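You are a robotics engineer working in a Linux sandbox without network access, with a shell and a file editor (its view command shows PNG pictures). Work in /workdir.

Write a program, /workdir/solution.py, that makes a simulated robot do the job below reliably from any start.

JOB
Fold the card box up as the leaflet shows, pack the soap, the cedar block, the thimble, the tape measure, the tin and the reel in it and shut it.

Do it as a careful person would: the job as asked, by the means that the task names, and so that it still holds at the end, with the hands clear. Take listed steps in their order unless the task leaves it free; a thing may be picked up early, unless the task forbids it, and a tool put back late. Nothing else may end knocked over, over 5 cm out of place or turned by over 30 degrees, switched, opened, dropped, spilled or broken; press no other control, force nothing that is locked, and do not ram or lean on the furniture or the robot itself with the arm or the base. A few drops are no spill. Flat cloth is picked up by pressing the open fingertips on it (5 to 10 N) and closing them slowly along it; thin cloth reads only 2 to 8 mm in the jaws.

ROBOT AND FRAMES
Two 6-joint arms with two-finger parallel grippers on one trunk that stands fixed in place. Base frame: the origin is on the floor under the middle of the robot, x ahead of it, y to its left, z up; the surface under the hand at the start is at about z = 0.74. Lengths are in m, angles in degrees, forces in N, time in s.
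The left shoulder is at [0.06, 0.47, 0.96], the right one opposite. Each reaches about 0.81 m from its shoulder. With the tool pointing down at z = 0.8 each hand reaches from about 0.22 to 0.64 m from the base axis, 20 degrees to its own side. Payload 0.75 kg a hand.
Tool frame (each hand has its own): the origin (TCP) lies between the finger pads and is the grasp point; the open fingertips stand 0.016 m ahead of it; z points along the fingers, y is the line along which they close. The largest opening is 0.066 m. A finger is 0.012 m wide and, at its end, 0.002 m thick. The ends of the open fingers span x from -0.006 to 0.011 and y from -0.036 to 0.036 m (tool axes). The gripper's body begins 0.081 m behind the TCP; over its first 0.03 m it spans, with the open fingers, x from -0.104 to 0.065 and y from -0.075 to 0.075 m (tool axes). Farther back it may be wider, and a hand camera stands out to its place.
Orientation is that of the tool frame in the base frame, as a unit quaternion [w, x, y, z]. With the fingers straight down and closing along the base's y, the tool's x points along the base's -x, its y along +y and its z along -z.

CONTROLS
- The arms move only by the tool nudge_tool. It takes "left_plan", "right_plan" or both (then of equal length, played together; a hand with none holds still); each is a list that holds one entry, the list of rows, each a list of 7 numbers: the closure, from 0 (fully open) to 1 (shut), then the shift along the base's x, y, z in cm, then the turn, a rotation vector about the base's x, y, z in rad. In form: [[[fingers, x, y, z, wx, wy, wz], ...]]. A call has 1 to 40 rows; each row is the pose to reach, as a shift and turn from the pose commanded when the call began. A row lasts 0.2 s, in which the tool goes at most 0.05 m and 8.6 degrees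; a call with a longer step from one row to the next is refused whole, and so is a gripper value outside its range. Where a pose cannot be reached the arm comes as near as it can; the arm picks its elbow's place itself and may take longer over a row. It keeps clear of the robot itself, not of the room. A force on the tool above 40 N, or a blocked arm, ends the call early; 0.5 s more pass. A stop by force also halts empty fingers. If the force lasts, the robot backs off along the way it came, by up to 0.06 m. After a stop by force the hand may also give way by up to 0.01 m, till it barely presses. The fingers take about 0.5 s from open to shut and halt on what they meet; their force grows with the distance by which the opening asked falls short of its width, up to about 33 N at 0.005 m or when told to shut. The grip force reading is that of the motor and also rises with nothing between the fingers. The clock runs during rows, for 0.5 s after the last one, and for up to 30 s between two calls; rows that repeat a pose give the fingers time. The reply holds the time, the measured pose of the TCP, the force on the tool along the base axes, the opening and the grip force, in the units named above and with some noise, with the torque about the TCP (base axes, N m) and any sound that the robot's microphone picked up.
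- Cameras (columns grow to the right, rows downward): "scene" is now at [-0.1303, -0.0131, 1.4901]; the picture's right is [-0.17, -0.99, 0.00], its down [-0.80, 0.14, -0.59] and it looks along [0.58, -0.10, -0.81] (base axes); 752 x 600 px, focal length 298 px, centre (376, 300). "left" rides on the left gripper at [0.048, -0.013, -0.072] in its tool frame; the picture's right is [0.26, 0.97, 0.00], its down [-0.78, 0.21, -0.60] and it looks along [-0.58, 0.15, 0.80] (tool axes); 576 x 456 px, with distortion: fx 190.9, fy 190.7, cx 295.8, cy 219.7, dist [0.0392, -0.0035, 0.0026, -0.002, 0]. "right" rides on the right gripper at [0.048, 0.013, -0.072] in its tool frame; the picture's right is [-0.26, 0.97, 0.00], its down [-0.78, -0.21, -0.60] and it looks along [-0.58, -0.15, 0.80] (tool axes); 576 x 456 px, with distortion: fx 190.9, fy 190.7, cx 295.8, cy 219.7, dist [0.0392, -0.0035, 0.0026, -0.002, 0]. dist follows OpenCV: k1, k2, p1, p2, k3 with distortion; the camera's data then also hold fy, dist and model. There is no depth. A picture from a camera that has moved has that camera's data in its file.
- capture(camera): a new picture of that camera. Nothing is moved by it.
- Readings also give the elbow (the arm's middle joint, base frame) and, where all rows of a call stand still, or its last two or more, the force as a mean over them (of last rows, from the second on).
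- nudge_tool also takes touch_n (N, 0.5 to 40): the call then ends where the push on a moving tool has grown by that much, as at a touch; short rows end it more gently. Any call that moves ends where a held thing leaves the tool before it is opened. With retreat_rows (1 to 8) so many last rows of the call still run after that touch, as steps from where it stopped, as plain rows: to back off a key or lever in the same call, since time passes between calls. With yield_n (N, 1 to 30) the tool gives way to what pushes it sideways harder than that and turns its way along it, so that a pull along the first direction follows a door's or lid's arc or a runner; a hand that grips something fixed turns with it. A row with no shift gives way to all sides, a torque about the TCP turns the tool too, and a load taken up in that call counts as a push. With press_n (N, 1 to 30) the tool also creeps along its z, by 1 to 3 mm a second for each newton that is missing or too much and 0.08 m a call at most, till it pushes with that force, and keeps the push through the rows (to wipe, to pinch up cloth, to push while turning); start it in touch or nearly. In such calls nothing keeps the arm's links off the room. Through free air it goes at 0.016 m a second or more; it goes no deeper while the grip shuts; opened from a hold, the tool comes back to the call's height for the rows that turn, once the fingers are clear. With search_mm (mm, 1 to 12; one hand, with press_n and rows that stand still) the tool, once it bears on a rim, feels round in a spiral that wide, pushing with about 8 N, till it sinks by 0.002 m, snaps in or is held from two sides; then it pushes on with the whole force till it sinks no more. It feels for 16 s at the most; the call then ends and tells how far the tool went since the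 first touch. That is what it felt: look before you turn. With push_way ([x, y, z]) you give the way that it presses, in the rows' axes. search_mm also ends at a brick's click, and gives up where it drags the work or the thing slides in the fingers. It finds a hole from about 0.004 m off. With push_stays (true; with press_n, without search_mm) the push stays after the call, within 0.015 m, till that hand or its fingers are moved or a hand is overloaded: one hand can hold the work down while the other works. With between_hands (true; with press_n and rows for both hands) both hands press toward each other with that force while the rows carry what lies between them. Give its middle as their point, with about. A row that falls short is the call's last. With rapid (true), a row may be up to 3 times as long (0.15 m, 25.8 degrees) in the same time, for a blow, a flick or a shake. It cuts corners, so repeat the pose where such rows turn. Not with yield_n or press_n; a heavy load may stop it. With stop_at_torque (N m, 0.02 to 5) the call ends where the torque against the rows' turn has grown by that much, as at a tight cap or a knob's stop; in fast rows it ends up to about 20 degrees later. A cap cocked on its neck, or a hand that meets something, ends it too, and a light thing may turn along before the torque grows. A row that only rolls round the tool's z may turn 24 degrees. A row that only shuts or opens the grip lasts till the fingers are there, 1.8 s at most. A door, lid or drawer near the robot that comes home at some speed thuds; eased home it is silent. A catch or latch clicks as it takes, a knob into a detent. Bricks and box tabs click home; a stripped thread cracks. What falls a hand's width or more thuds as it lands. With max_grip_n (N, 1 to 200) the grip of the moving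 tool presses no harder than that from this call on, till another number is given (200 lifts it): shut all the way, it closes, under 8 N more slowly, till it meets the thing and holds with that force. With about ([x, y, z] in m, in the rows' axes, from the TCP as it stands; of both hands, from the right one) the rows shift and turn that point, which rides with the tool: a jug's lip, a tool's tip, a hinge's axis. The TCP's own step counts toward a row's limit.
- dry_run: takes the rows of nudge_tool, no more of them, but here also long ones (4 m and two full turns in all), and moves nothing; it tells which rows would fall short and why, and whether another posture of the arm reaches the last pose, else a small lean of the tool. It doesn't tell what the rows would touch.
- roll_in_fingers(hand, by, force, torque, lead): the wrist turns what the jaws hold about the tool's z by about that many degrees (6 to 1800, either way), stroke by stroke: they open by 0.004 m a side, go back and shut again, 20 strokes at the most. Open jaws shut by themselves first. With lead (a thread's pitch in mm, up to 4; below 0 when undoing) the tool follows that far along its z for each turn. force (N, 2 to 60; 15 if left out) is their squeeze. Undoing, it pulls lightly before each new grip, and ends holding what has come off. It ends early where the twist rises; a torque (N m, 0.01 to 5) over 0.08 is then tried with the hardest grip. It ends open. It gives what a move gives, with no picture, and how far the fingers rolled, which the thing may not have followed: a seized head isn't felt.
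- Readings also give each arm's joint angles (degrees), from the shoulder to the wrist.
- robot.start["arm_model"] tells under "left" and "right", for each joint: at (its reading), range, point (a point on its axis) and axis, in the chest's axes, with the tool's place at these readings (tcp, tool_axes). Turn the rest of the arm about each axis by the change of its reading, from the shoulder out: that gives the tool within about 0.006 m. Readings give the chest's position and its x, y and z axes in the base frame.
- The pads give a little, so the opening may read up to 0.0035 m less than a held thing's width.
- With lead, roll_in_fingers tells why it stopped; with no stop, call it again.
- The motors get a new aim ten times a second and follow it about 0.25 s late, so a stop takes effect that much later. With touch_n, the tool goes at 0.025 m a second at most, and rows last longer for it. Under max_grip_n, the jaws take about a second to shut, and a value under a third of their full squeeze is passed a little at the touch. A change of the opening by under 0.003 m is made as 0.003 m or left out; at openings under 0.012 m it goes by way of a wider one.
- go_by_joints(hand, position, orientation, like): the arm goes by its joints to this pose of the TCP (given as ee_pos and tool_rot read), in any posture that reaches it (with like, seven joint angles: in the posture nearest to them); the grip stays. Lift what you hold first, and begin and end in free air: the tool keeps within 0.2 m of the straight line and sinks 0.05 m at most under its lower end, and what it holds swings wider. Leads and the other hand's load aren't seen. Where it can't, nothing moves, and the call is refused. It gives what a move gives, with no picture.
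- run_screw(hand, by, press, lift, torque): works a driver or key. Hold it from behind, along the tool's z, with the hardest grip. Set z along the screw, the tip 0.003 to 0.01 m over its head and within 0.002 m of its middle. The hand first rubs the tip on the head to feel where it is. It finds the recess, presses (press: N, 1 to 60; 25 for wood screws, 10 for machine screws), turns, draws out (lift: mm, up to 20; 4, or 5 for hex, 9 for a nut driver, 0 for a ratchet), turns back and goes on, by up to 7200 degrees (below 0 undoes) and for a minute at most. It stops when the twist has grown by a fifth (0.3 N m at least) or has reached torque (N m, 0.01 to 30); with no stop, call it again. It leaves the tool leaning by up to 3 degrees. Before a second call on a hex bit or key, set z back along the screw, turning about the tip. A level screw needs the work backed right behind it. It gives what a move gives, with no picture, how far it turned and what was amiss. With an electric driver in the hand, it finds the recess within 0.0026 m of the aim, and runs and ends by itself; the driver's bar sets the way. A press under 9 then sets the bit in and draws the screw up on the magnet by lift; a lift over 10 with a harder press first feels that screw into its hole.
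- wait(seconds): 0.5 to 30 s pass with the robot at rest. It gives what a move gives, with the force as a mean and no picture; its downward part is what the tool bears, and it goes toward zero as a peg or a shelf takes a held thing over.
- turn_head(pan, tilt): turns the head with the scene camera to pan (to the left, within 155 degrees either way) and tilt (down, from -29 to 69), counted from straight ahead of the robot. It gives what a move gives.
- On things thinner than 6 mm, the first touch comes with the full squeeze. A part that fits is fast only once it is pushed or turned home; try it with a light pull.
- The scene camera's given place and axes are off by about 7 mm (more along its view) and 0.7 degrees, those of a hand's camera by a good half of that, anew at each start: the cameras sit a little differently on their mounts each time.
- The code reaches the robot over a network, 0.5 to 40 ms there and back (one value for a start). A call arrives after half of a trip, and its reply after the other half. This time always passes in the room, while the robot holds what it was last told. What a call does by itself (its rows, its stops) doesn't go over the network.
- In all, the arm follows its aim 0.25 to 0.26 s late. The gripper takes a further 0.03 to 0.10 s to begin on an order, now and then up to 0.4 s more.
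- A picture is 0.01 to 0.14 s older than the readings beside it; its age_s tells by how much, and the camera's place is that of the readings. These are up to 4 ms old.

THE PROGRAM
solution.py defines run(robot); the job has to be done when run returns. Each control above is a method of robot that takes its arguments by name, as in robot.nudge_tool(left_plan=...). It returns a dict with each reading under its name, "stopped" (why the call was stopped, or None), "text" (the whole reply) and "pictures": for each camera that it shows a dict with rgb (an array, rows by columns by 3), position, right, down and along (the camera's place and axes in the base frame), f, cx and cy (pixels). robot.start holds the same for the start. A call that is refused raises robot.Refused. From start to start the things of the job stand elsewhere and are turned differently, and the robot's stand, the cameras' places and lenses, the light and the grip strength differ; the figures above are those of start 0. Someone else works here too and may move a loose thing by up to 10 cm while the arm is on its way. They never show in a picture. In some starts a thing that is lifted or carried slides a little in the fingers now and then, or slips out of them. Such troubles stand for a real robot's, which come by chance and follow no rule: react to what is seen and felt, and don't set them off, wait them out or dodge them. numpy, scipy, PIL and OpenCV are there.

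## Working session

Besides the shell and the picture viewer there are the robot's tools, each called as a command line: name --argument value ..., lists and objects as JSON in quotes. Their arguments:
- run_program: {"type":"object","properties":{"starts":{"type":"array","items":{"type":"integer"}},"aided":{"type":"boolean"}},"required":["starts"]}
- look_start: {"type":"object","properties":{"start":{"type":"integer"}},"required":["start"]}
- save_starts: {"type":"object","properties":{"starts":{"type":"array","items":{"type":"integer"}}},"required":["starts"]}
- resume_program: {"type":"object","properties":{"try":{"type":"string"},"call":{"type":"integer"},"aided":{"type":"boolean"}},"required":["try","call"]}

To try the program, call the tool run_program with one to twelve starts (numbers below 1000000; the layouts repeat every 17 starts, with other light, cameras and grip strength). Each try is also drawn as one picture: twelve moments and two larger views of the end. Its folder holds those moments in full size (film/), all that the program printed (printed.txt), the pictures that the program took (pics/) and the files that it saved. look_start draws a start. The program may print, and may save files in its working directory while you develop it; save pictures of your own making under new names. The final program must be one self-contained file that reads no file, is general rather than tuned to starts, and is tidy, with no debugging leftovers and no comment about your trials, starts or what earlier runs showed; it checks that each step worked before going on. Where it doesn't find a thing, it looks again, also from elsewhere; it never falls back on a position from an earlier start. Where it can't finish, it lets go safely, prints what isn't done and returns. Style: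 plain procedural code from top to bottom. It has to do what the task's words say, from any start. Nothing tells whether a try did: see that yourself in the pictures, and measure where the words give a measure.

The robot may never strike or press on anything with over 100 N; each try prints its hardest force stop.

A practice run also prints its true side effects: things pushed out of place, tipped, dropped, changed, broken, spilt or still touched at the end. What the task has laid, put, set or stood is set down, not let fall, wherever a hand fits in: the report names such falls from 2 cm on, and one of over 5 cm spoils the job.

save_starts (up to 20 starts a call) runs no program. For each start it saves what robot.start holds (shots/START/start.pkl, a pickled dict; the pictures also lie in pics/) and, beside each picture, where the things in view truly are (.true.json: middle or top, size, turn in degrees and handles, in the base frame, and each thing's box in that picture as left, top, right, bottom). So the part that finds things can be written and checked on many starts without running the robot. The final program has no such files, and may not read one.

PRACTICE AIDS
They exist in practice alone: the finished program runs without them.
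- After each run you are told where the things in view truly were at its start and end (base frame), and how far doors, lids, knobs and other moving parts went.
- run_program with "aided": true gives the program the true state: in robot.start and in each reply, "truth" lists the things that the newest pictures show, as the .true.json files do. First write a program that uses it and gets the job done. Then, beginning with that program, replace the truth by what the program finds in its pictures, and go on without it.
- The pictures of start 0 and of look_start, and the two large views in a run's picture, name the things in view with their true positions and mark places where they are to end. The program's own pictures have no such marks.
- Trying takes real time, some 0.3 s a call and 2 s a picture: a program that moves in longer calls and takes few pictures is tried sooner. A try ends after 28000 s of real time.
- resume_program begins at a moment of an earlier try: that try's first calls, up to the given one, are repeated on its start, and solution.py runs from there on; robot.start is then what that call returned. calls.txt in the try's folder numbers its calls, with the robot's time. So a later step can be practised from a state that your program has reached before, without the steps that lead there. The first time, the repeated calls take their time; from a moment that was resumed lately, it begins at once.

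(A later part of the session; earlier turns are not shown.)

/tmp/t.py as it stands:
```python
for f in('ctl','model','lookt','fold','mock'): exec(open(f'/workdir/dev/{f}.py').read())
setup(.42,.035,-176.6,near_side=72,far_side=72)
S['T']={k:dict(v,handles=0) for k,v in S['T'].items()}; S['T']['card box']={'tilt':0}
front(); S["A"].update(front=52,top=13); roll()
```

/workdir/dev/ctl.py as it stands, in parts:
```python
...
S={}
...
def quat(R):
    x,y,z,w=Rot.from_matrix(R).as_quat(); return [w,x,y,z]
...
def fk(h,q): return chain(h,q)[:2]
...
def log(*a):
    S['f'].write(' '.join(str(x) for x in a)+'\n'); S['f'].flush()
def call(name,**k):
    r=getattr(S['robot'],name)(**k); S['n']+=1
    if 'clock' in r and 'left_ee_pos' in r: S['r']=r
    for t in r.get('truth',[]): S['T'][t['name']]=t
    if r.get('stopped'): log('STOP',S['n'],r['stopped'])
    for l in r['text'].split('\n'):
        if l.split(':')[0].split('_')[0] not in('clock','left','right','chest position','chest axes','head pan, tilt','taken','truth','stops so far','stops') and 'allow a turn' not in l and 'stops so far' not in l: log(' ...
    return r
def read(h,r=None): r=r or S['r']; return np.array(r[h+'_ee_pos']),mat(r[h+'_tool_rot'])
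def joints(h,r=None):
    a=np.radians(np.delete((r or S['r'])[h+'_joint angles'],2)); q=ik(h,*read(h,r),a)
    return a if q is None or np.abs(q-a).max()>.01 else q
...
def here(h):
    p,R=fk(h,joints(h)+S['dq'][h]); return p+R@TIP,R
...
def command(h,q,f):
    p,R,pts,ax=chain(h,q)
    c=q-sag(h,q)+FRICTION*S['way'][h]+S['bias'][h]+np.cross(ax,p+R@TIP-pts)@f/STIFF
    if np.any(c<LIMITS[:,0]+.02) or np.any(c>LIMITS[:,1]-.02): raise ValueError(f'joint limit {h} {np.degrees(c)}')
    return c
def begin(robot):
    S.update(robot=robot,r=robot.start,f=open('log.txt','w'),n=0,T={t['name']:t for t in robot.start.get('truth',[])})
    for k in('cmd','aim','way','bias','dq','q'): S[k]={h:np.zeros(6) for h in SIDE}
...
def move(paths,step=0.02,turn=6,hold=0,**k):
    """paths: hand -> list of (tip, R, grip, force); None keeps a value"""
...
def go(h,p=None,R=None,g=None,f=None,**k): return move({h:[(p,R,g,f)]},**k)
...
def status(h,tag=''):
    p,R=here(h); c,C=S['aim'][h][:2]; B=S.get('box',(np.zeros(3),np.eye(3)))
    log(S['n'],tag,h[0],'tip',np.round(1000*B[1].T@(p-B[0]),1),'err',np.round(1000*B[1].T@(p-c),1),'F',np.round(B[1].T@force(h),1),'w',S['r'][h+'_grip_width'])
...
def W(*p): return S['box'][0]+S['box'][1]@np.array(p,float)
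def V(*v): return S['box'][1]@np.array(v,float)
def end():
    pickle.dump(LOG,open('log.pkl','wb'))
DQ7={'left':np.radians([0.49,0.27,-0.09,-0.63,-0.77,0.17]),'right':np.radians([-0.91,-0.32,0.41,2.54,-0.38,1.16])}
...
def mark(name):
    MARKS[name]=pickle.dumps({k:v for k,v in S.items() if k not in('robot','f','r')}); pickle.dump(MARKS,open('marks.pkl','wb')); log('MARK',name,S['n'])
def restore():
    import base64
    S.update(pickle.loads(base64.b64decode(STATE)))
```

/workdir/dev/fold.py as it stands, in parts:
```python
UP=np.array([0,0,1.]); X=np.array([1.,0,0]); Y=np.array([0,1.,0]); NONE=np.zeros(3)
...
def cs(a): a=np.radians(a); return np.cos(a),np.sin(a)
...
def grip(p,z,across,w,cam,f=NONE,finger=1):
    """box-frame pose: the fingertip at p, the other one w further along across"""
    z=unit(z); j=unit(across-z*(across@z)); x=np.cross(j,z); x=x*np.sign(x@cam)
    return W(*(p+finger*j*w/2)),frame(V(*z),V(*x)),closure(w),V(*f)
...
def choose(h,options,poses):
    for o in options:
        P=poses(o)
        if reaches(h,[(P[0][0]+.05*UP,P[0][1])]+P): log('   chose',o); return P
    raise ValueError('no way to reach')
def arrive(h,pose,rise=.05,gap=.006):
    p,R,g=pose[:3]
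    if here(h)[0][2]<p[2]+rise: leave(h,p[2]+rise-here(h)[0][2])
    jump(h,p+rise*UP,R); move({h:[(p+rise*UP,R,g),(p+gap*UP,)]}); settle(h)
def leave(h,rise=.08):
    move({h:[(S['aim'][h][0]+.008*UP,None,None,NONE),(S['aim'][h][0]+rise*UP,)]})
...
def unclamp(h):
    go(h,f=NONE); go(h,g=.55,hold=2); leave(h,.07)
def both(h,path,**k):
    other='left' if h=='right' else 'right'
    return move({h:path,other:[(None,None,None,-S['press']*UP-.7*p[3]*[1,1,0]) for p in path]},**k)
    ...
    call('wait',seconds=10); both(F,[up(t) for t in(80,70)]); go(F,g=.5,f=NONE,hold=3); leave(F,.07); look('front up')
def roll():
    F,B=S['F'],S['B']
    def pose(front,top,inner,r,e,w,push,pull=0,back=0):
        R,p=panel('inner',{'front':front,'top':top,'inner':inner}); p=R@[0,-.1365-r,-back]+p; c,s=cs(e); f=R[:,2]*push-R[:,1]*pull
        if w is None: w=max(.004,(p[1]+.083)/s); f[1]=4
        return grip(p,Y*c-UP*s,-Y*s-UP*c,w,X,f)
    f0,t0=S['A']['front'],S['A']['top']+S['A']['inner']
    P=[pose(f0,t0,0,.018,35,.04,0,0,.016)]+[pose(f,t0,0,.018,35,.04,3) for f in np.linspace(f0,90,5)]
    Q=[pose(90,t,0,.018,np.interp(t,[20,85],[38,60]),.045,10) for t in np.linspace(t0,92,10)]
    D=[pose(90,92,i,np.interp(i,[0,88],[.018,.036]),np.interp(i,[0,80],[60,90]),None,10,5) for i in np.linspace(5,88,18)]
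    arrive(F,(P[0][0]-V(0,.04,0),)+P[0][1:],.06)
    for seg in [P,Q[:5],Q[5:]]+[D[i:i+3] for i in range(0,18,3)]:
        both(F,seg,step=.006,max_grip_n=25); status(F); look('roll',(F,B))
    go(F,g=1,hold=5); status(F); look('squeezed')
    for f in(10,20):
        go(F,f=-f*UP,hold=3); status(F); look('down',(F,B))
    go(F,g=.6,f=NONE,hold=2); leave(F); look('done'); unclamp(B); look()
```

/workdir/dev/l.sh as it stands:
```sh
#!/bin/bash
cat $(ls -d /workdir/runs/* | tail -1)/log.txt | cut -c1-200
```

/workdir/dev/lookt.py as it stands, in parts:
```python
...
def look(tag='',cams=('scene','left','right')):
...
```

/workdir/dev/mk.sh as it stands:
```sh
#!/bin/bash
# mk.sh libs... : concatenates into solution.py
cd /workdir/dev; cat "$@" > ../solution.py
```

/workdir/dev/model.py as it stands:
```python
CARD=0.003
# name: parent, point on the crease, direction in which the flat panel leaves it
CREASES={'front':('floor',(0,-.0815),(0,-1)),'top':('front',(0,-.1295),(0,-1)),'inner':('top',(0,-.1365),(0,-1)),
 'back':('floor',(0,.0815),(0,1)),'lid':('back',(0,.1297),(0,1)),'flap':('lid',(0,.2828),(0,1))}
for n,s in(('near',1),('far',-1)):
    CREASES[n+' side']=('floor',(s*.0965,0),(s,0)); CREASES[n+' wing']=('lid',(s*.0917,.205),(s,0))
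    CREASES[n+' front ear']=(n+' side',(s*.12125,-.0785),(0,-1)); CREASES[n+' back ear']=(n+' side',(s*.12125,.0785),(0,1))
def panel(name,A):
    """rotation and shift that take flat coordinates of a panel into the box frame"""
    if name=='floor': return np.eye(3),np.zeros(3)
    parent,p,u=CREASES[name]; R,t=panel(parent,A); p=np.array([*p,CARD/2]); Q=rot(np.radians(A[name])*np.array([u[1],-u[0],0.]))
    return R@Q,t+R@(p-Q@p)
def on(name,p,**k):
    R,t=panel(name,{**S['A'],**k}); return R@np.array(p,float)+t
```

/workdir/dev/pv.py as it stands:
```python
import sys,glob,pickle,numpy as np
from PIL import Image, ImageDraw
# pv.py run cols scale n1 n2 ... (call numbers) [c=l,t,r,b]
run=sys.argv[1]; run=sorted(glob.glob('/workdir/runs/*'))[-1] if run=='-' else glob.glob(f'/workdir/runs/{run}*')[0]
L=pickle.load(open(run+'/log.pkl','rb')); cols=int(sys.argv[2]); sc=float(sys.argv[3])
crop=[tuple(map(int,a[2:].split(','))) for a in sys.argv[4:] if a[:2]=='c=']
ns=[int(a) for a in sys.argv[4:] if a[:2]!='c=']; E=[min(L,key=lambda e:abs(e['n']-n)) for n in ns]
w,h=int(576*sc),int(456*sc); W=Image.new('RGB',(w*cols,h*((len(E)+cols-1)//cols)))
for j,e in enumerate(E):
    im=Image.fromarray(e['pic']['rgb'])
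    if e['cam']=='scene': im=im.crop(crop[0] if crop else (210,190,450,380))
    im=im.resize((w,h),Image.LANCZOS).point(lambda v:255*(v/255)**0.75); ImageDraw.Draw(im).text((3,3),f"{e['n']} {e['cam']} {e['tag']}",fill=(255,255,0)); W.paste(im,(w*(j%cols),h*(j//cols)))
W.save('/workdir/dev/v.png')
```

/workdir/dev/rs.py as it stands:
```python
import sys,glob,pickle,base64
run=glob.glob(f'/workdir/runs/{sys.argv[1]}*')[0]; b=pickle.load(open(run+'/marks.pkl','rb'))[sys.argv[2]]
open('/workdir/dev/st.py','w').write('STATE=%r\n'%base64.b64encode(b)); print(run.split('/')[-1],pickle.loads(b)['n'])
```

View /workdir/dev/v.png

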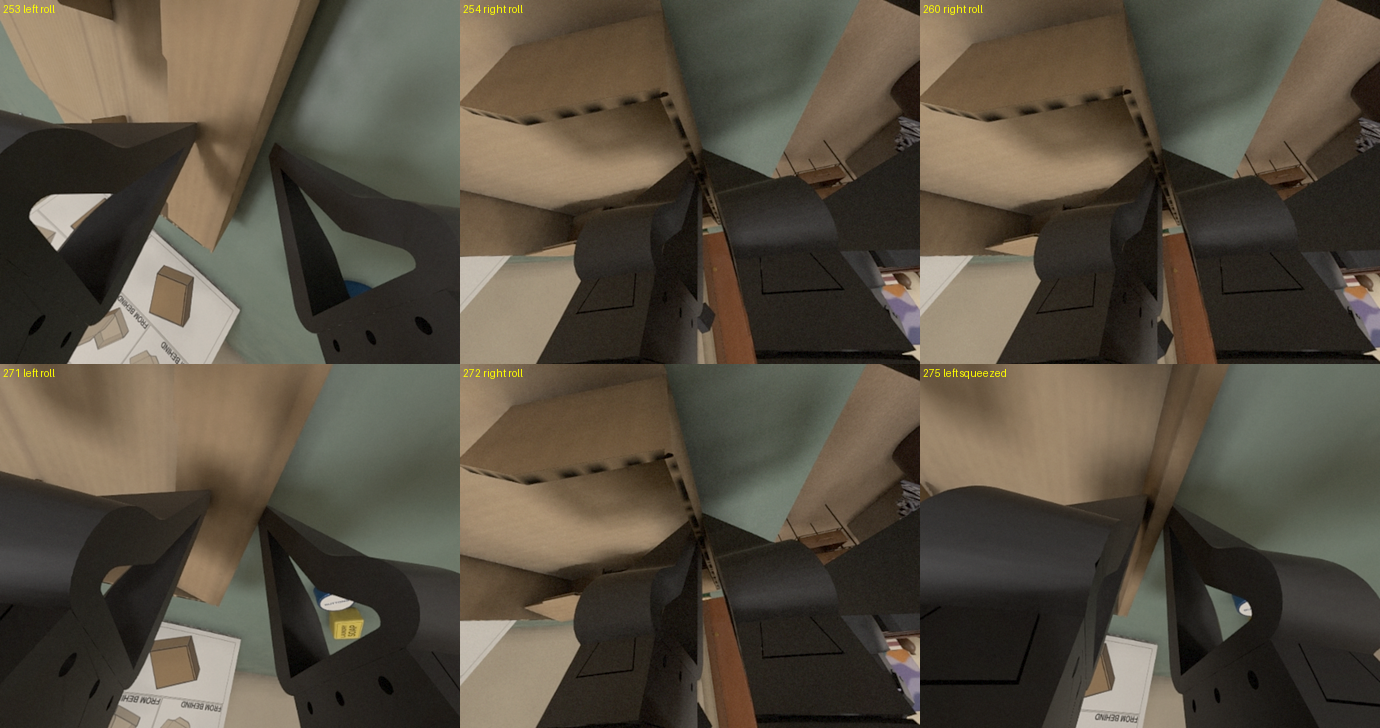

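```bash
cd /workdir/dev && grep -n "HALF" cal1.py | head -3 && python3 - <<'E'
s=open('fold.py').read()
a=s.index('def roll():')
s=s[:a]+'''def roll(x=-.04):
    F,B=S['F'],S['B']
    def pose(front,top,inner,r,e,w,push,fy,back=0):
        R,p=panel('inner',{'front':front,'top':top,'inner':inner}); p=R@[x,-.1365-r,-back]+p; c,s=cs(e); f=R[:,2]*push; f[1]=max(f[1],fy)
        if w<.02: w=w+(p[1]+.083)/s
        return grip(p,Y*c-UP*s,-Y*s-UP*c,w,X,f)
    f0,t0=S['A']['front'],S['A']['top']+S['A']['inner']
    P=[pose(f0,t0,0,.02,38,.045,0,0,.016)]+[pose(f,t0,0,.02,38,.045,3,0) for f in np.linspace(f0,90,5)]
    Q=[pose(90,t,10,.02,np.interp(t,[20,85],[38,60]),.056,8,7) for t in np.linspace(t0,88,10)]
    O=[pose(90,88,12,r,65,.066,6,9) for r in(.028,.038)]
    D=[pose(90,88,i,.038,np.interp(i,[10,70],[65,90]),np.interp(i,[20,50,90],[.012,.002,0]),np.interp(i,[30,80],[7,2]),np.interp(i,[15,50],[7,4])) for i in np.linspace(15,90,16)]
    arrive(F,(P[0][0]-V(0,.04,0),)+P[0][1:],.06)
    for seg in [P,Q[:5],Q[5:],O]+[D[i:i+4] for i in range(0,16,4)]:
        both(F,seg,step=.006,max_grip_n=200); status(F); look('roll',(F,B))
    go(F,g=1,f=NONE,hold=5); status(F); look('squeezed'); mark('squeezed')
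    go(F,f=-25*UP,hold=3,max_grip_n=14); status(F); look('down',(F,B))
    go(F,g=.6,f=NONE,hold=2); leave(F); look('done'); unclamp(B); look()
'''
open('fold.py','w').write(s)
E
cat > m1.py <<'E'
def run(robot):
    begin(robot); restore()
    try:
        roll(); mark('rolled')
    except Exception as e:
        import traceback; log('ERR',traceback.format_exc()[-400:])
    end()
E
python3 rs.py 043 front; cd /tmp && python3 t.py; cd /workdir/dev; ./mk.sh st.py ctl.py model.py lookt.py fold.py m1.py
```

```text
6:HALF=[(0,-.1835),(.035,-.1835),(.036,-.186),(.069,-.186),(.070,-.1835),(.090,-.1835),(.0935,-.1365),(.0965,-.1295),(.0965,-.0815),(.0995,-.0785),(.0995,-.1365),(.130,-.1365),(.1415,-.120),(.143,-.0785),(.145,-.0785),(.145,.0785),(.143,.0785),(.142,.116),(.131,.1325),(.0995,.1325),(.0995,.0785),(.0965,.0815),(.0965,.1297),(.0917,.133),(.110,.146),(.124,.163),(.1317,.178),(.1317,.258),(.0917,.275),(.0917,.2828),(.086,.2828),(.075,.322),(0,.322)]
7:def outline(half=HALF,ds=0.003):
23:def fit(p,c,yaw,x0=np.zeros(6),half=HALF,ranges=(30,20,12,8,5,3,3)):
043_start7 243
   chose 25
WARN 8 right ['sing'] [ 65.  34. 101. -22.  10. -17.]
WARN 13 right ['sing'] [ 64.  35. 100. -22.  10. -18.]
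```

resume_program --try "043_start7" --call 243 --aided true

```text
start 7: the program ran to its end; ended at 392 s after 47 calls; force stops 0; side effects: care box is still touched; care box front is still touched; care box inner is still touched; picture: runs/044_start7/film.png
truly, at the start (base frame, m): card box middle [0.451, 0.01, 0.741], turned -174.0 degrees; soap middle [0.57, 0.316, 0.75], turned -145.0 degrees; card box inside top [0.451, 0.009, 0.743], turned -174.0 degrees; cedar block middle [0.404, -0.362, 0.749], turned -159.0 degrees; thimble middle [0.612, -0.432, 0.751], turned -69.0 degrees; tape measure middle [0.283, -0.286, 0.748], turned -47.0 degrees; tin middle [0.456, 0.268, 0.749], turned 136.0 degrees; reel middle [0.378, 0.354, 0.752], turned -112.0 degrees; card box inner wall middle [0.434, 0.17, 0.741], turned to 0.0 degrees (shut 90.0, open 0.0); card box wall top middle [0.437, 0.143, 0.741], turned to -0.0 degrees (shut 90.0, open 0.0); card box front wall middle [0.44, 0.116, 0.741], turned to -0.0 degrees (shut 90.0, open 0.0); card box right front ear middle [0.32, 0.104, 0.741], turned to -0.0 degrees (shut 90.0, open 0.0); card box right side middle [0.331, -0.003, 0.741], turned to 0.0 degrees (shut 90.0, open 0.0); card box left front ear middle [0.559, 0.13, 0.741], turned to -0.0 degrees (shut 90.0, open 0.0); card box right back ear middle [0.343, -0.107, 0.741], turned to 0.0 degrees (shut 90.0, open 0.0); card box left side middle [0.571, 0.024, 0.741], turned to 0.0 degrees (shut 90.0, open 0.0)
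truly, at the end (base frame, m): card box middle [0.44, 0.044, 0.834], turned -178.0 degrees; soap middle [0.57, 0.316, 0.75], turned -145.0 degrees; card box inside top [0.44, 0.042, 0.835], turned -178.0 degrees; cedar block middle [0.404, -0.362, 0.749], turned -159.0 degrees; tape measure middle [0.283, -0.286, 0.748], turned -47.0 degrees; tin middle [0.514, 0.256, 0.749], turned 136.0 degrees; reel middle [0.378, 0.354, 0.752], turned -112.0 degrees; card box inner wall middle [0.43, 0.112, 0.864], turned to 106.1 degrees (shut 90.0, open 0.0); card box front wall middle [0.432, 0.128, 0.851], turned to 85.8 degrees (shut 90.0, open 0.0); card box right side middle [0.341, 0.042, 0.831], turned to 90.9 degrees (shut 90.0, open 0.0); card box wall top middle [0.425, 0.13, 0.877], turned to 36.9 degrees (shut 90.0, open 0.0); card box right back ear middle [0.369, -0.037, 0.843], turned to 86.6 degrees (shut 90.0, open 0.0); card box left side middle [0.526, 0.049, 0.884], turned to 90.1 degrees (shut 90.0, open 0.0); card box right front ear middle [0.368, 0.121, 0.832], turned to 89.4 degrees (shut 90.0, open 0.0); card box back wall middle [0.442, -0.062, 0.841], turned to -2.0 degrees (shut 90.0, open 0.0); card box left back ear middle [0.502, -0.033, 0.882], turned to 85.0 degrees (shut 90.0, open 0.0)
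truly, parts that move: card box inner wall turns from 90 (shut) to 0 (open) degrees: 0 at the start, -0.9 to 107.5 on the way, 106.1 at the end; card box wall top turns from 90 (shut) to 0 (open) degrees: -0 at the start, -0 to 89.8 on the way, 36.9 at the end; card box front wall turns from 90 (shut) to 0 (open) degrees: -0 at the start, -0 to 91.4 on the way, 85.8 at the end; card box right front ear turns from 90 (shut) to 0 (open) degrees: -0 at the start, -0 to 111 on the way, 89.4 at the end; card box right side turns from 90 (shut) to 0 (open) degrees: 0 at the start, 0 to 92 on the way, 90.9 at the end; card box left front ear turns from 90 (shut) to 0 (open) degrees: -0 at the start, -0 to 112.2 on the way, 89.2 at the end; card box right back ear turns from 90 (shut) to 0 (open) degrees: 0 at the start, 0 to 86.6 on the way, 86.6 at the end; card box left side turns from 90 (shut) to 0 (open) degrees: 0 at the start, 0 to 90.2 on the way, 90.1 at the end
```

```bash
cd /workdir && dev/l.sh | sed 's/; [nf]BE [0-9?]*//g'
```

```text
249  l tip [-38.9 -90.7  60.8] err [1.1 3.  2.1] F [ 1.9 -2.8  2.7] w 0.0451
251 roll | front 90; top 7; inner 2; nS 92; nFE 90; fS 73; fFE 91 | 0.4152 0.0374 -179.0 0.741 0
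252  l tip [-36.  -76.3  48.9] err [3.9 6.  0.6] F [ 0.4 -4.6  4.6] w 0.0559
254 roll | front 91; top 35; inner 12; nS 91; nFE 109; fS 74; fFE 101 | 0.4169 0.0349 179.3 0.741 0
255  l tip [-32.2 -74.8  37.2] err [3.6 8.2 2.7] F [ 4.9 -6.7 11.9] w 0.0555
257 roll | front 91; top 75; inner 12; nS 91; nFE 111; fS 86; fFE 112 | 0.4169 0.0349 179.3 0.741 0
258  l tip [-27.9 -53.5  33.5] err [ 8.2 17.5  2.9] F [ 1.6 -2.6  1.1] w 0.0659
260 roll | front 90; top 75; inner 8; nS 91; nFE 101; fS 86; fFE 103 | 0.4169 0.0351 179.3 0.741 0
STOP 261 stopped in row 4 (left hand): the held thing left the tool; the commanded pose is now the measured one
   ! 261 stopped in row 4 (left hand): the held thing left the tool; the commanded pose is now the measured one
261  l tip [-27.9 -59.1  26. ] err [0. 0. 0.] F [-1.1 -0.4  2.4] w 0.0533
263 roll | front 79; top 90; inner 19; nS 92; nFE 89; fS 90; fFE 91 | 0.4173 0.0343 179.0 0.742 0
264  l tip [-30.6 -60.7  26. ] err [ 4.8 10.9  6.2] F [ 3.9 -4.4 -1.6] w 0.0481
266 roll | front 79; top 78; inner 40; nS 92; nFE 89; fS 90; fFE 89 | 0.4211 0.0336 179.0 0.744 1
267  l tip [-27.6 -63.3  24.6] err [ 3.9 13.8  9.5] F [ 3.6 -3.7 -1. ] w 0.044
269 roll | front 81; top 65; inner 62; nS 92; nFE 89; fS 90; fFE 89 | 0.4223 0.0333 179.1 0.745 2
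270  l tip [-24.7 -65.7  20.4] err [ 5.4 17.5  8.6] F [-2.2  3.5 -1.4] w 0.0425
272 roll | front 80; top 56; inner 72; nS 92; nFE 89; fS 90; fFE 89 | 0.4213 0.0341 180.0 0.742 0
273  l tip [-26.  -67.3  19.6] err [ 6.5 14.6  7.8] F [ 1.4  5.9 -3.6] w 0.0407
276 squeezed | front 81; top 45; inner 86; nS 91; nFE 89; fS 90; fFE 89 | 0.4211 0.0360 -179.4 0.742 0
MARK squeezed 276
277  l tip [-22.5 -70.   12.7] err [11.   9.7  0.9] F [-0.9  6.1  5.8] w 0.0355
279 down | front 84; top 31; inner 108; nS 91; nFE 89; fS 90; fFE 89 | 0.4179 0.0394 -177.9 0.742 0
284 done | front 83; top 36; inner 99; back 4; nS 92; nFE 90; fS 90; fFE 89 | 0.4261 0.0488 -178.7 0.789 17
290  | front 86; top 37; inner 106; back -2; nS 91; nFE 89; fS 90; fFE 89? | 0.4398 0.0441 -178.3 0.834 17
MARK rolled 290
```

```bash
cd /workdir && cat runs/038*/log.txt | sed 's/; [nf]BE [0-9?]*//g' | cut -c1-130 | tail -28; ls runs/038*/
```

```text
79  l tip [  1.5 -90.7  65.3] err [ 1.5  1.3 -0.2] F [ 2.5 -2.3  1. ] w 0.0596
81 roll | front 88; top 18; inner 3; nS 92; nFE 90; fS 73?; fFE 90 | 0.4178 0.0347 179.9 0.741 0
82  l tip [  4.7 -71.7  55.8] err [ 4.7  2.8 -0.9] F [ 2.3 -3.5  4.5] w 0.0599
84 roll | front 91; top 40; inner 12; nS 92; nFE 92; fS 73?; fFE 102 | 0.4178 0.0348 180.0 0.741 0
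85  l tip [  4.5 -65.1  35. ] err [ 4.5  2.3 -1.6] F [ 3.9 -2.4  7.2] w 0.0603
87 roll | front 90; top 66; inner 26; nS 92; nFE 92; fS 86; fFE 111 | 0.4178 0.0349 179.9 0.741 0
88  l tip [  4.4 -60.8  33.4] err [4.4 1.6 0.2] F [ 5.  -8.   9.4] w 0.0451
90 roll | front 90; top 72; inner 33; nS 92; nFE 90; fS 91; fFE 109 | 0.4178 0.0349 179.9 0.741 0
91  l tip [  2.9 -60.6  31.2] err [2.9 3.3 3.3] F [ 3.5 -8.  12. ] w 0.0411
93 roll | front 90; top 67; inner 48; nS 92; nFE 90; fS 92; fFE 106 | 0.4183 0.0335 179.5 0.741 0
94  l tip [  3.4 -64.8  26.6] err [2.4 3.  3.2] F [ 3.5 -6.2  7.5] w 0.0344
96 roll | front 91; top 64; inner 67; nS 92; nFE 96; fS 91; fFE 96 | 0.4182 0.0333 179.5 0.741 0
STOP 97 stopped in row 3 (left hand): the held thing left the tool; the commanded pose is now the measured one
   ! 97 stopped in row 3 (left hand): the held thing left the tool; the commanded pose is now the measured one
97  l tip [  3.1 -68.8  22.9] err [0. 0. 0.] F [ 1.2 -0.7  1.8] w 0.0259
99 roll | front 90; top 67; inner 80; nS 92; nFE 90; fS 88; fFE 90 | 0.4182 0.0333 179.4 0.741 0
STOP 100 stopped in row 4 (left hand): the held thing left the tool; the commanded pose is now the measured one
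   ! 100 stopped in row 4 (left hand): the held thing left the tool; the commanded pose is now the measured one
100  l tip [ -1.6 -69.   25.3] err [0. 0. 0.] F [0.1 0.4 1.7] w 0.0192
102 roll | front 88; top 66; inner 93; nS 92; nFE 90; fS 87; fFE 89 | 0.4216 0.0297 178.2 0.742 0
STOP 103 stopped in row 4 (left hand): the held thing left the tool; the commanded pose is now the measured one
   ! 103 stopped in row 4 (left hand): the held thing left the tool; the commanded pose is now the measured one
103  l tip [  4.3 -76.4  25.9] err [0. 0. 0.] F [ 0.4 -0.2  0.5] w 0.0107
105 roll | front 90; top 67; inner 109; nS 92; nFE 90; fS 88; fFE 90 | 0.4212 0.0298 178.8 0.742 0
106  l tip [  2.7 -77.1  26.3] err [-0.4 -0.7  0.4] F [ 0.4 -2.2 -2.9] w 0.0085
109 squeezed | front 90; top 68; inner 112; nS 92; nFE 90?; fS 88; fFE 90? | 0.4223 0.0300 178.9 0.742 0
115 done | front 52; top 37; inner 66; nS 92; nFE 90; fS 79; fFE 86 | 0.4233 0.0299 178.8 0.743 1
121  | front 52; top 37; inner 66; nS 81; nFE 89; fS 79; fFE 85 | 0.4240 0.0309 178.8 0.742 0
calls.txt
film
film.png
log.pkl
log.txt
pics
printed.txt
solution.py
```

```bash
cd /workdir/dev && sed -n '305,309p' ../runs/038*/calls.txt && cat > m1.py <<'E'
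def sync(h,g,f=NONE):
    p,R=here(h); q=joints(h); c=command(h,q,f); pc,Rc=fk(h,c)
    call('go_by_joints',hand=h,position=list(map(float,pc)),orientation=quat(Rc),like=list(map(float,np.degrees(np.insert(c,2,0)))))
    S['cmd'][h]=c; S['q'][h]=q; S['aim'][h]=(p,R,g,f)
def run(robot):
    begin(robot); S['dq']=DQ7; S['n']=308
    try:
        look('start'); F,B=S['F'],S['B']; sync(F,1); sync(B,1); status(F); status(B); S['press']=5; look()
        for f in(12,22,32):
            go(F,S['aim'][F][0]-.004*UP,f=-f*UP,hold=3,max_grip_n=14); status(F); look('down',(F,B))
        go(F,f=-5*UP,hold=3,max_grip_n=200); status(F); look('hard',(F,B)); mark('hard')
        unclamp(B); look()
        def poses(t):
            z=-Y*cs(t)[1]-UP*cs(t)[0]-.2*X
            return [grip(np.array([.08,-.078,h]),z,Y,0,-X,f) for h,f in((.056,NONE),(.052,-10*UP),(.05,-20*UP))]
        P=choose(B,(30,25,35,20,40),poses); arrive(B,P[0],.04); status(B)
        for p in P[1:]:
            move({B:[p]},hold=2); status(B); look('press',(F,B))
        go(F,g=.6,f=NONE,hold=4); look('open'); leave(B); leave(F); look('done')
    except Exception as e:
        import traceback; log('ERR',traceback.format_exc()[-400:])
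    end()
E
./mk.sh ctl.py model.py lookt.py fold.py m1.py
```

```text
305 435.3 s nudge_tool
306 435.3 s capture
307 435.3 s capture
308 435.3 s capture
309 440.8 s wait
```

resume_program --try "038_start7" --call 308 --aided true

```text
start 7: the program ran to its end; ended at 463 s after 47 calls; force stops 0; side effects: care box front is still touched; care box inner is still touched; picture: runs/045_start7/film.png
truly, at the start (base frame, m): card box middle [0.451, 0.01, 0.741], turned -174.0 degrees; soap middle [0.57, 0.316, 0.75], turned -145.0 degrees; card box inside top [0.451, 0.009, 0.743], turned -174.0 degrees; cedar block middle [0.404, -0.362, 0.749], turned -159.0 degrees; thimble middle [0.612, -0.432, 0.751], turned -69.0 degrees; tape measure middle [0.283, -0.286, 0.748], turned -47.0 degrees; tin middle [0.456, 0.268, 0.749], turned 136.0 degrees; reel middle [0.378, 0.354, 0.752], turned -112.0 degrees; card box inner wall middle [0.434, 0.17, 0.741], turned to 0.0 degrees (shut 90.0, open 0.0); card box wall top middle [0.437, 0.143, 0.741], turned to -0.0 degrees (shut 90.0, open 0.0); card box front wall middle [0.44, 0.116, 0.741], turned to -0.0 degrees (shut 90.0, open 0.0); card box right front ear middle [0.32, 0.104, 0.741], turned to -0.0 degrees (shut 90.0, open 0.0); card box right side middle [0.331, -0.003, 0.741], turned to 0.0 degrees (shut 90.0, open 0.0); card box left front ear middle [0.559, 0.13, 0.741], turned to -0.0 degrees (shut 90.0, open 0.0); card box right back ear middle [0.343, -0.107, 0.741], turned to 0.0 degrees (shut 90.0, open 0.0); card box left side middle [0.571, 0.024, 0.741], turned to 0.0 degrees (shut 90.0, open 0.0)
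truly, at the end (base frame, m): card box middle [0.427, 0.041, 0.811], turned 180.0 degrees; soap middle [0.57, 0.316, 0.75], turned -145.0 degrees; card box inside top [0.427, 0.039, 0.812], turned 180.0 degrees; cedar block middle [0.404, -0.362, 0.749], turned -159.0 degrees; thimble middle [0.612, -0.432, 0.751], turned -69.0 degrees; tape measure middle [0.283, -0.286, 0.748], turned -47.0 degrees; tin middle [0.456, 0.268, 0.749], turned 136.0 degrees; reel middle [0.378, 0.354, 0.752], turned -112.0 degrees; card box front wall middle [0.424, 0.116, 0.852], turned to 88.4 degrees (shut 90.0, open 0.0); card box inner wall middle [0.423, 0.1, 0.855], turned to 102.9 degrees (shut 90.0, open 0.0); card box wall top middle [0.421, 0.108, 0.877], turned to 54.2 degrees (shut 90.0, open 0.0); card box right side middle [0.328, 0.036, 0.824], turned to 87.6 degrees (shut 90.0, open 0.0); card box left side middle [0.522, 0.035, 0.844], turned to 87.6 degrees (shut 90.0, open 0.0); card box right back ear middle [0.356, -0.042, 0.811], turned to 86.3 degrees (shut 90.0, open 0.0); card box back wall middle [0.429, -0.063, 0.789], turned to 0.9 degrees (shut 90.0, open 0.0); card box lid middle [0.431, -0.161, 0.77], turned to 1.1 degrees (shut 90.0, open 0.0)
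truly, parts that move: card box inner wall turns from 90 (shut) to 0 (open) degrees: 0 at the start, -4.8 to 112.3 on the way, 102.9 at the end; card box wall top turns from 90 (shut) to 0 (open) degrees: -0 at the start, -0 to 72.3 on the way, 54.2 at the end; card box front wall turns from 90 (shut) to 0 (open) degrees: -0 at the start, -0 to 90.7 on the way, 88.4 at the end; card box right front ear turns from 90 (shut) to 0 (open) degrees: -0 at the start, -0 to 95.9 on the way, 89.7 at the end; card box right side turns from 90 (shut) to 0 (open) degrees: 0 at the start, 0 to 92 on the way, 87.6 at the end; card box left front ear turns from 90 (shut) to 0 (open) degrees: -0 at the start, -0 to 110.6 on the way, 89.7 at the end; card box right back ear turns from 90 (shut) to 0 (open) degrees: 0 at the start, 0 to 86.6 on the way, 86.3 at the end; card box left side turns from 90 (shut) to 0 (open) degrees: 0 at the start, 0 to 91.9 on the way, 87.6 at the end
```

```bash
cd /workdir && dev/l.sh | sed 's/; [nf]BE [0-9?]*//g'
```

```text
311 start | front 90; top 68; inner 112; nS 92; nFE 90; fS 88; fFE 90 | 0.4223 0.0299 178.9 0.742 0
313  l tip [  3.6 -77.1  26.4] err [ 0.1 -0.3  0.2] F [-0.2 -0.2 -2.1] w 0.0085
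313  r tip [94.4 14.3 23.5] err [-0.4  0.2 -0.1] F [1.  0.  1.4] w 0.0019
316  | front 90; top 68; inner 112; nS 92; nFE 90?; fS 88; fFE 90? | 0.4228 0.0302 179.3 0.742 0
317  l tip [  3.4 -76.8  25.1] err [-0.  -0.2  2.9] F [ 1.5 -2.4 19.9] w 0.0085
319 down | front 90; top 68; inner 112; nS 92; nFE 90?; fS 88; fFE 90? | 0.4232 0.0298 179.6 0.742 0
320  l tip [  3.6 -77.3  16.7] err [ 0.  -0.3 -1.5] F [-3.   3.2 17.4] w 0.0089
322 down | front 90; top 68; inner 112; nS 92; nFE 90?; fS 88; fFE 90? | 0.4233 0.0298 179.6 0.742 0
323  l tip [  7.6 -78.8   2.9] err [  4.   -1.7 -11.3] F [-4.   6.5 18.4] w 0.0089
325 down | front 90; top 68; inner 112; nS 92; nFE 90?; fS 88; fFE 90? | 0.4227 0.0309 179.8 0.742 0
326  l tip [  8.4 -78.2   2.7] err [  5.7  -2.4 -11.5] F [-2.2  3.   3. ] w 0.0081
328 hard | front 90; top 68; inner 112; nS 92; nFE 90?; fS 88; fFE 90? | 0.4213 0.0322 -179.8 0.742 0
MARK hard 328
334  | front 90; top 68; inner 112; nS 92; nFE 90?; fS 88; fFE 90? | 0.4212 0.0324 -179.8 0.742 0
   chose 30
340  r tip [ 79.7 -77.8  61. ] err [-0.3  0.2 -1. ] F [ 0.2  0.9 -0.7] w 0.0
341  r tip [ 81.3 -76.5  52.3] err [1.3 1.5 0.3] F [ 1.2  1.7 10.7] w 0.0
343 press | front 90; top 69; inner 111; nS 92; nFE 90?; fS 88; fFE 90? | 0.4212 0.0334 -179.8 0.743 1
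344  r tip [ 81.2 -75.7  52.1] err [1.1 1.3 2.1] F [ 0.3  3.  20.3] w 0.0
346 press | front 90; top 69; inner 111; nS 92; nFE 90?; fS 88; fFE 90? | 0.4211 0.0337 -179.8 0.743 1
350 open | front 90; top 70; inner 109; nS 92; nFE 90?; fS 88; fFE 90? | 0.4209 0.0338 -180.0 0.742 0
355 done | front 88; top 54; inner 103; nS 88; nFE 90?; fS 88; fFE 90? | 0.4271 0.0411 181.0 0.811 14
```

```bash
cd /workdir && python3 dev/pv.py 045 2 1.3 332 334 345 346
```

```text
(no output)
```

View /workdir/dev/v.png

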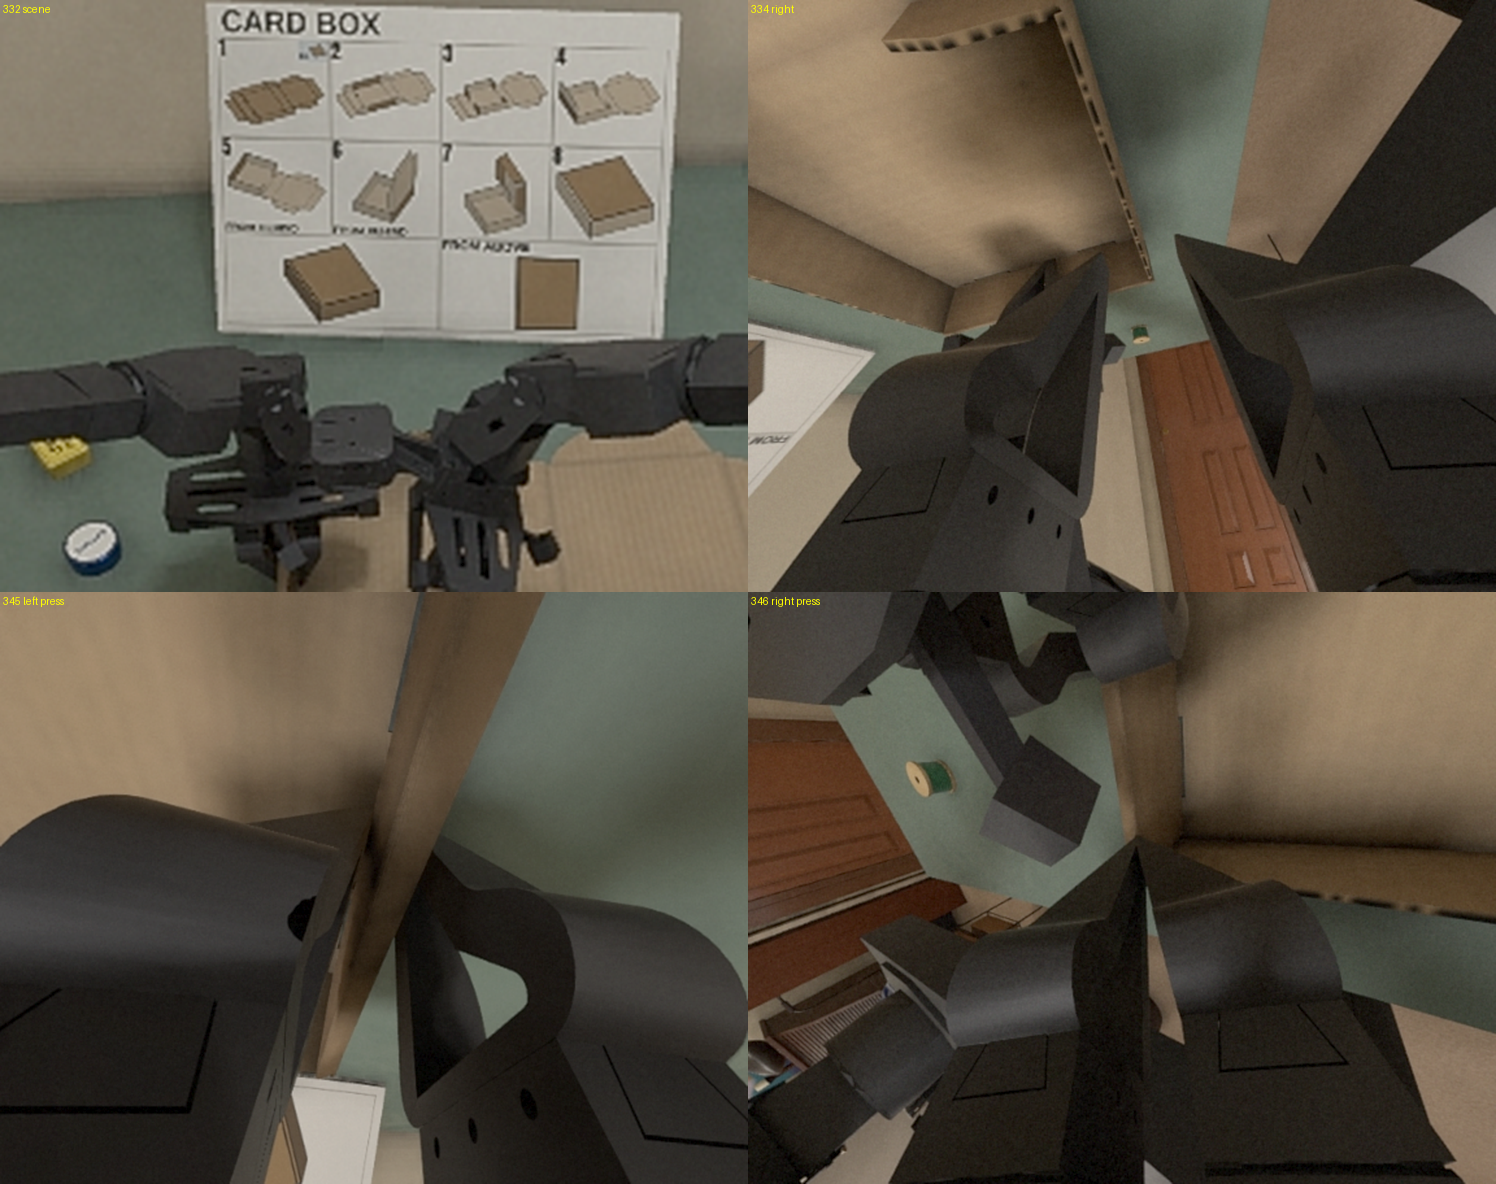

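```bash
cd /workdir/dev && cat > m1.py <<'E'
def run(robot):
    begin(robot); restore()
    try:
        F,B=S['F'],S['B']; go(F,W(0,-.078,.018),g=1,f=NONE,max_grip_n=9,hold=2); status(F)
        unclamp(B); look()
        def poses(t):
            z=-Y*cs(t)[1]-UP*cs(t)[0]-.2*X
            return [grip(np.array([.07,-.0755,h]),z,Y,0,-X,f) for h,f in((.056,NONE),(.051,-10*UP),(.05,-20*UP),(.05,-32*UP))]
        P=choose(B,(30,25,35,20,40),poses); arrive(B,P[0],.04); status(B)
        for p in P[1:]:
            move({B:[p]},hold=2); status(B); status(F); look('press',(F,))
        go(F,g=.7,f=NONE,hold=6); status(F); look('open',(F,))
        for f in(20,12,6,3):
            go(B,f=-f*UP,hold=2); status(B); look('ease',(F,))
        go(F,g=0,hold=4); leave(B); leave(F); look('done')
    except Exception as e:
        import traceback; log('ERR',traceback.format_exc()[-400:])
    end()
E
python3 rs.py 045 hard; ./mk.sh st.py ctl.py model.py lookt.py fold.py m1.py
```

```text
045_start7 328
```

resume_program --try "045_start7" --call 328 --aided true

```text
start 7: the program ran to its end; ended at 473 s after 36 calls; force stops 0; side effects: none; picture: runs/046_start7/film.png
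truly, at the start (base frame, m): card box middle [0.451, 0.01, 0.741], turned -174.0 degrees; soap middle [0.57, 0.316, 0.75], turned -145.0 degrees; card box inside top [0.451, 0.009, 0.743], turned -174.0 degrees; cedar block middle [0.404, -0.362, 0.749], turned -159.0 degrees; thimble middle [0.612, -0.432, 0.751], turned -69.0 degrees; tape measure middle [0.283, -0.286, 0.748], turned -47.0 degrees; tin middle [0.456, 0.268, 0.749], turned 136.0 degrees; reel middle [0.378, 0.354, 0.752], turned -112.0 degrees; card box inner wall middle [0.434, 0.17, 0.741], turned to 0.0 degrees (shut 90.0, open 0.0); card box wall top middle [0.437, 0.143, 0.741], turned to -0.0 degrees (shut 90.0, open 0.0); card box front wall middle [0.44, 0.116, 0.741], turned to -0.0 degrees (shut 90.0, open 0.0); card box right front ear middle [0.32, 0.104, 0.741], turned to -0.0 degrees (shut 90.0, open 0.0); card box right side middle [0.331, -0.003, 0.741], turned to 0.0 degrees (shut 90.0, open 0.0); card box left front ear middle [0.559, 0.13, 0.741], turned to -0.0 degrees (shut 90.0, open 0.0); card box right back ear middle [0.343, -0.107, 0.741], turned to 0.0 degrees (shut 90.0, open 0.0); card box left side middle [0.571, 0.024, 0.741], turned to 0.0 degrees (shut 90.0, open 0.0)
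truly, at the end (base frame, m): card box middle [0.419, 0.037, 0.741], turned 175.0 degrees; soap middle [0.57, 0.316, 0.75], turned -145.0 degrees; card box inside top [0.419, 0.035, 0.743], turned 175.0 degrees; cedar block middle [0.404, -0.362, 0.749], turned -159.0 degrees; thimble middle [0.612, -0.432, 0.751], turned -69.0 degrees; tape measure middle [0.283, -0.286, 0.748], turned -47.0 degrees; tin middle [0.456, 0.268, 0.749], turned 136.0 degrees; reel middle [0.378, 0.354, 0.752], turned -112.0 degrees; card box inner wall middle [0.427, 0.126, 0.796], turned to 66.5 degrees (shut 90.0, open 0.0); card box wall top middle [0.429, 0.147, 0.783], turned to 37.4 degrees (shut 90.0, open 0.0); card box front wall middle [0.428, 0.133, 0.761], turned to 52.3 degrees (shut 90.0, open 0.0); card box right front ear middle [0.355, 0.123, 0.77], turned to 86.6 degrees (shut 90.0, open 0.0); card box right side middle [0.319, 0.046, 0.765], turned to 80.8 degrees (shut 90.0, open 0.0); card box left side middle [0.52, 0.028, 0.765], turned to 79.1 degrees (shut 90.0, open 0.0); card box right back ear middle [0.339, -0.036, 0.769], turned to 86.3 degrees (shut 90.0, open 0.0); card box left back ear middle [0.487, -0.05, 0.77], turned to 84.7 degrees (shut 90.0, open 0.0)
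truly, parts that move: card box inner wall turns from 90 (shut) to 0 (open) degrees: 0 at the start, 0 to 112.8 on the way, 66.5 at the end; card box wall top turns from 90 (shut) to 0 (open) degrees: -0 at the start, -0 to 68.4 on the way, 37.4 at the end; card box front wall turns from 90 (shut) to 0 (open) degrees: -0 at the start, -0 to 90.1 on the way, 52.3 at the end; card box right front ear turns from 90 (shut) to 0 (open) degrees: -0 at the start, -0 to 86.6 on the way, 86.6 at the end; card box right side turns from 90 (shut) to 0 (open) degrees: 0 at the start, 0 to 91.8 on the way, 80.8 at the end; card box left front ear turns from 90 (shut) to 0 (open) degrees: -0 at the start, -0 to -0 on the way, -0 at the end; card box right back ear turns from 90 (shut) to 0 (open) degrees: 0 at the start, 0 to 86.6 on the way, 86.3 at the end; card box left side turns from 90 (shut) to 0 (open) degrees: 0 at the start, 0 to 88.3 on the way, 79.1 at the end
```

```bash
cd /workdir && dev/l.sh | sed 's/; [nf][FB]E [0-9?]*//g'
```

```text
329  l tip [  4.8 -78.9   9.5] err [ 4.8 -0.9 -8.5] F [-2.3  4.  -6.1] w 0.0089
335  | front 90; top 68; inner 112; nS 92; fS 88 | 0.4274 0.0357 -179.4 0.753 2
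   chose 30
342  r tip [ 69.2 -74.4  61.3] err [-0.8  1.1 -0.7] F [0.3 2.3 0.5] w 0.0
343  r tip [ 74.5 -68.7  34.6] err [  4.5   6.8 -16.4] F [-1.1  0.7  2.8] w 0.0
343  l tip [  4.9 -78.2  16.1] err [-0.7 -3.7 -1.9] F [-0.5  1.6 -2.1] w 0.0089
344 press | front 90; top 68; inner 112; nS 92; fS 88 | 0.4299 0.0369 -179.2 0.753 5
345  r tip [ 77.  -62.2  26.2] err [  4.8  12.4 -23.8] F [-3.2 -3.2  9.4] w 0.0
345  l tip [  8.1 -76.3  16.3] err [ 0.3 -2.8 -1.7] F [ 0.1  2.  -2.3] w 0.0089
346 press | front 90; top 67; inner 113; back 2; nS 88; fS 88 | 0.4293 0.0359 -179.0 0.753 7
347  r tip [ 69.6 -50.4  10.4] err [ -1.8  25.4 -39.6] F [-6.9 -3.8 13.4] w 0.0
347  l tip [  8.9 -75.1  18.4] err [ 1.8 -0.6  0.4] F [1.  1.  2.1] w 0.0089
348 press | front 90; top 67; inner 113; back 2; nS 88; fS 88 | 0.4269 0.0338 -180.0 0.755 8
349  l tip [  8.1 -76.7  18.8] err [ 2.3 -0.3  0.8] F [ 1.6  1.5 -1.9] w 0.0204
350 open | front 89; top 61; inner 109; back 2; nS 88; fS 88 | 0.4248 0.0358 -179.4 0.756 9
351  r tip [ 67.1 -49.5   7.7] err [ -0.2  25.9 -42.3] F [-3.1  0.   2.7] w 0.0
352 ease | front 89; top 60; inner 108; back 2; nS 88; fS 88 | 0.4239 0.0365 -179.2 0.756 9
353  r tip [ 71.1 -55.5   9.4] err [  4.9  19.6 -40.6] F [-1.4 -1.3 -1.9] w 0.0
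354 ease | front 89; top 59; inner 106; back 2; nS 88; fS 88 | 0.4189 0.0387 178.5 0.756 8
355  r tip [ 69.  -55.4  16.1] err [  4.9  14.7 -33.9] F [-1.7 -1.7 -1.9] w 0.0
356 ease | front 89; top 59; inner 106; nS 88; fS 88 | 0.4189 0.0398 177.8 0.755 6
357  r tip [ 69.4 -56.5  20.9] err [  4.5  11.8 -29.1] F [-0.8  0.3 -1.1] w 0.0
358 ease | front 89; top 59; inner 106; nS 88; fS 88 | 0.4188 0.0400 177.8 0.753 4
364 done | front 52; top 37; inner 66; nS 81; fS 79 | 0.4192 0.0370 174.8 0.741 0
```

```bash
cd /workdir && cat > /tmp/q.py <<'E'
import pickle,glob,sys
for run in sys.argv[1:]:
    L=pickle.load(open(glob.glob(f'/workdir/runs/{run}*')[0]+'/log.pkl','rb')); last=None
    for e in L:
        T={t['name'][9:]:t for t in e['truth']}
        if all(n in T for n in('front wall','wall top','inner wall')):
            a=[T[n]['now'] for n in('front wall','wall top','inner wall')]
            if a!=last and sum(a)>250: print(run,e['n'],e['tag'],a,round(sum(a),1),[T.get(n,{}).get('now') for n in('right side','left side','right front ear','left front ear')],T['wall top']['pivot'][2],T['inner wall']['pivot'][2],T['inner wall']['centre'][2],T['inner wall']['handles'][0][2])
            last=a
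E
python3 /tmp/q.py 038 043 045 046
```

```text
038 104 roll [89.7, 66.6, 109.0] 265.3 [91.8, 88.2, 89.6, 89.6] 0.79 0.793 0.769 0.754
038 107 squeezed [90.1, 67.8, 112.1] 270.0 [91.8, 88.2, None, None] 0.791 0.793 0.77 0.754
043 274 squeezed [89.7, 72.1, 99.6] 261.4 [91.5, 88.2, 89.6, 90.2] 0.79 0.792 0.768 0.753
043 278 down [89.7, 72.0, 99.8] 261.5 [91.5, 88.2, None, None] 0.79 0.792 0.768 0.753
043 281 down [89.5, 72.3, 99.8] 261.6 [91.5, 88.2, None, None] 0.789 0.792 0.768 0.753
045 309 start [90.1, 67.8, 112.1] 270.0 [91.8, 88.2, 89.7, 89.7] 0.791 0.793 0.77 0.754
045 314  [90.1, 67.8, 112.2] 270.1 [91.8, 88.2, None, None] 0.791 0.793 0.77 0.754
045 318 down [90.1, 67.7, 112.3] 270.1 [91.8, 88.2, None, None] 0.789 0.792 0.768 0.753
045 321 down [90.1, 67.8, 112.1] 270.0 [91.8, 88.2, None, None] 0.789 0.792 0.768 0.753
045 324 down [90.1, 68.3, 111.7] 270.1 [91.8, 88.2, None, None] 0.789 0.792 0.768 0.753
045 327 hard [90.1, 68.4, 111.7] 270.2 [91.8, 88.3, None, None] 0.79 0.792 0.769 0.753
045 332  [90.1, 68.3, 111.7] 270.1 [91.8, 88.3, None, None] 0.789 0.792 0.768 0.753
045 342 press [90.0, 68.9, 111.1] 270.0 [91.7, 88.3, None, None] 0.789 0.792 0.768 0.753
045 345 press [90.0, 69.2, 110.8] 270.0 [91.7, 88.3, None, None] 0.789 0.792 0.768 0.753
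045 348 open [89.8, 69.7, 108.6] 268.1 [91.7, 88.3, None, None] 0.789 0.792 0.768 0.753
046 333  [90.1, 67.8, 112.2] 270.1 [91.8, 88.2, None, None] 0.802 0.804 0.781 0.765
046 344 press [90.1, 67.7, 112.3] 270.1 [91.7, 88.2, None, None] 0.8 0.803 0.779 0.764
046 346 press [90.1, 67.2, 112.7] 270.0 [88.1, 88.2, None, None] 0.801 0.803 0.78 0.764
046 348 press [90.1, 67.1, 112.8] 270.0 [88.1, 88.2, None, None] 0.803 0.806 0.782 0.767
046 350 open [89.3, 60.8, 108.7] 258.8 [87.6, 87.8, None, None] 0.804 0.807 0.784 0.769
046 352 ease [89.3, 60.4, 108.1] 257.8 [87.6, 87.8, None, None] 0.804 0.807 0.784 0.769
046 354 ease [89.1, 59.4, 106.1] 254.6 [87.5, 87.6, None, None] 0.803 0.807 0.784 0.769
046 356 ease [89.1, 59.2, 106.0] 254.3 [87.5, 87.5, None, None] 0.803 0.807 0.784 0.769
046 358 ease [89.1, 59.1, 106.0] 254.2 [87.5, 87.5, None, None] 0.803 0.807 0.784 0.769
```

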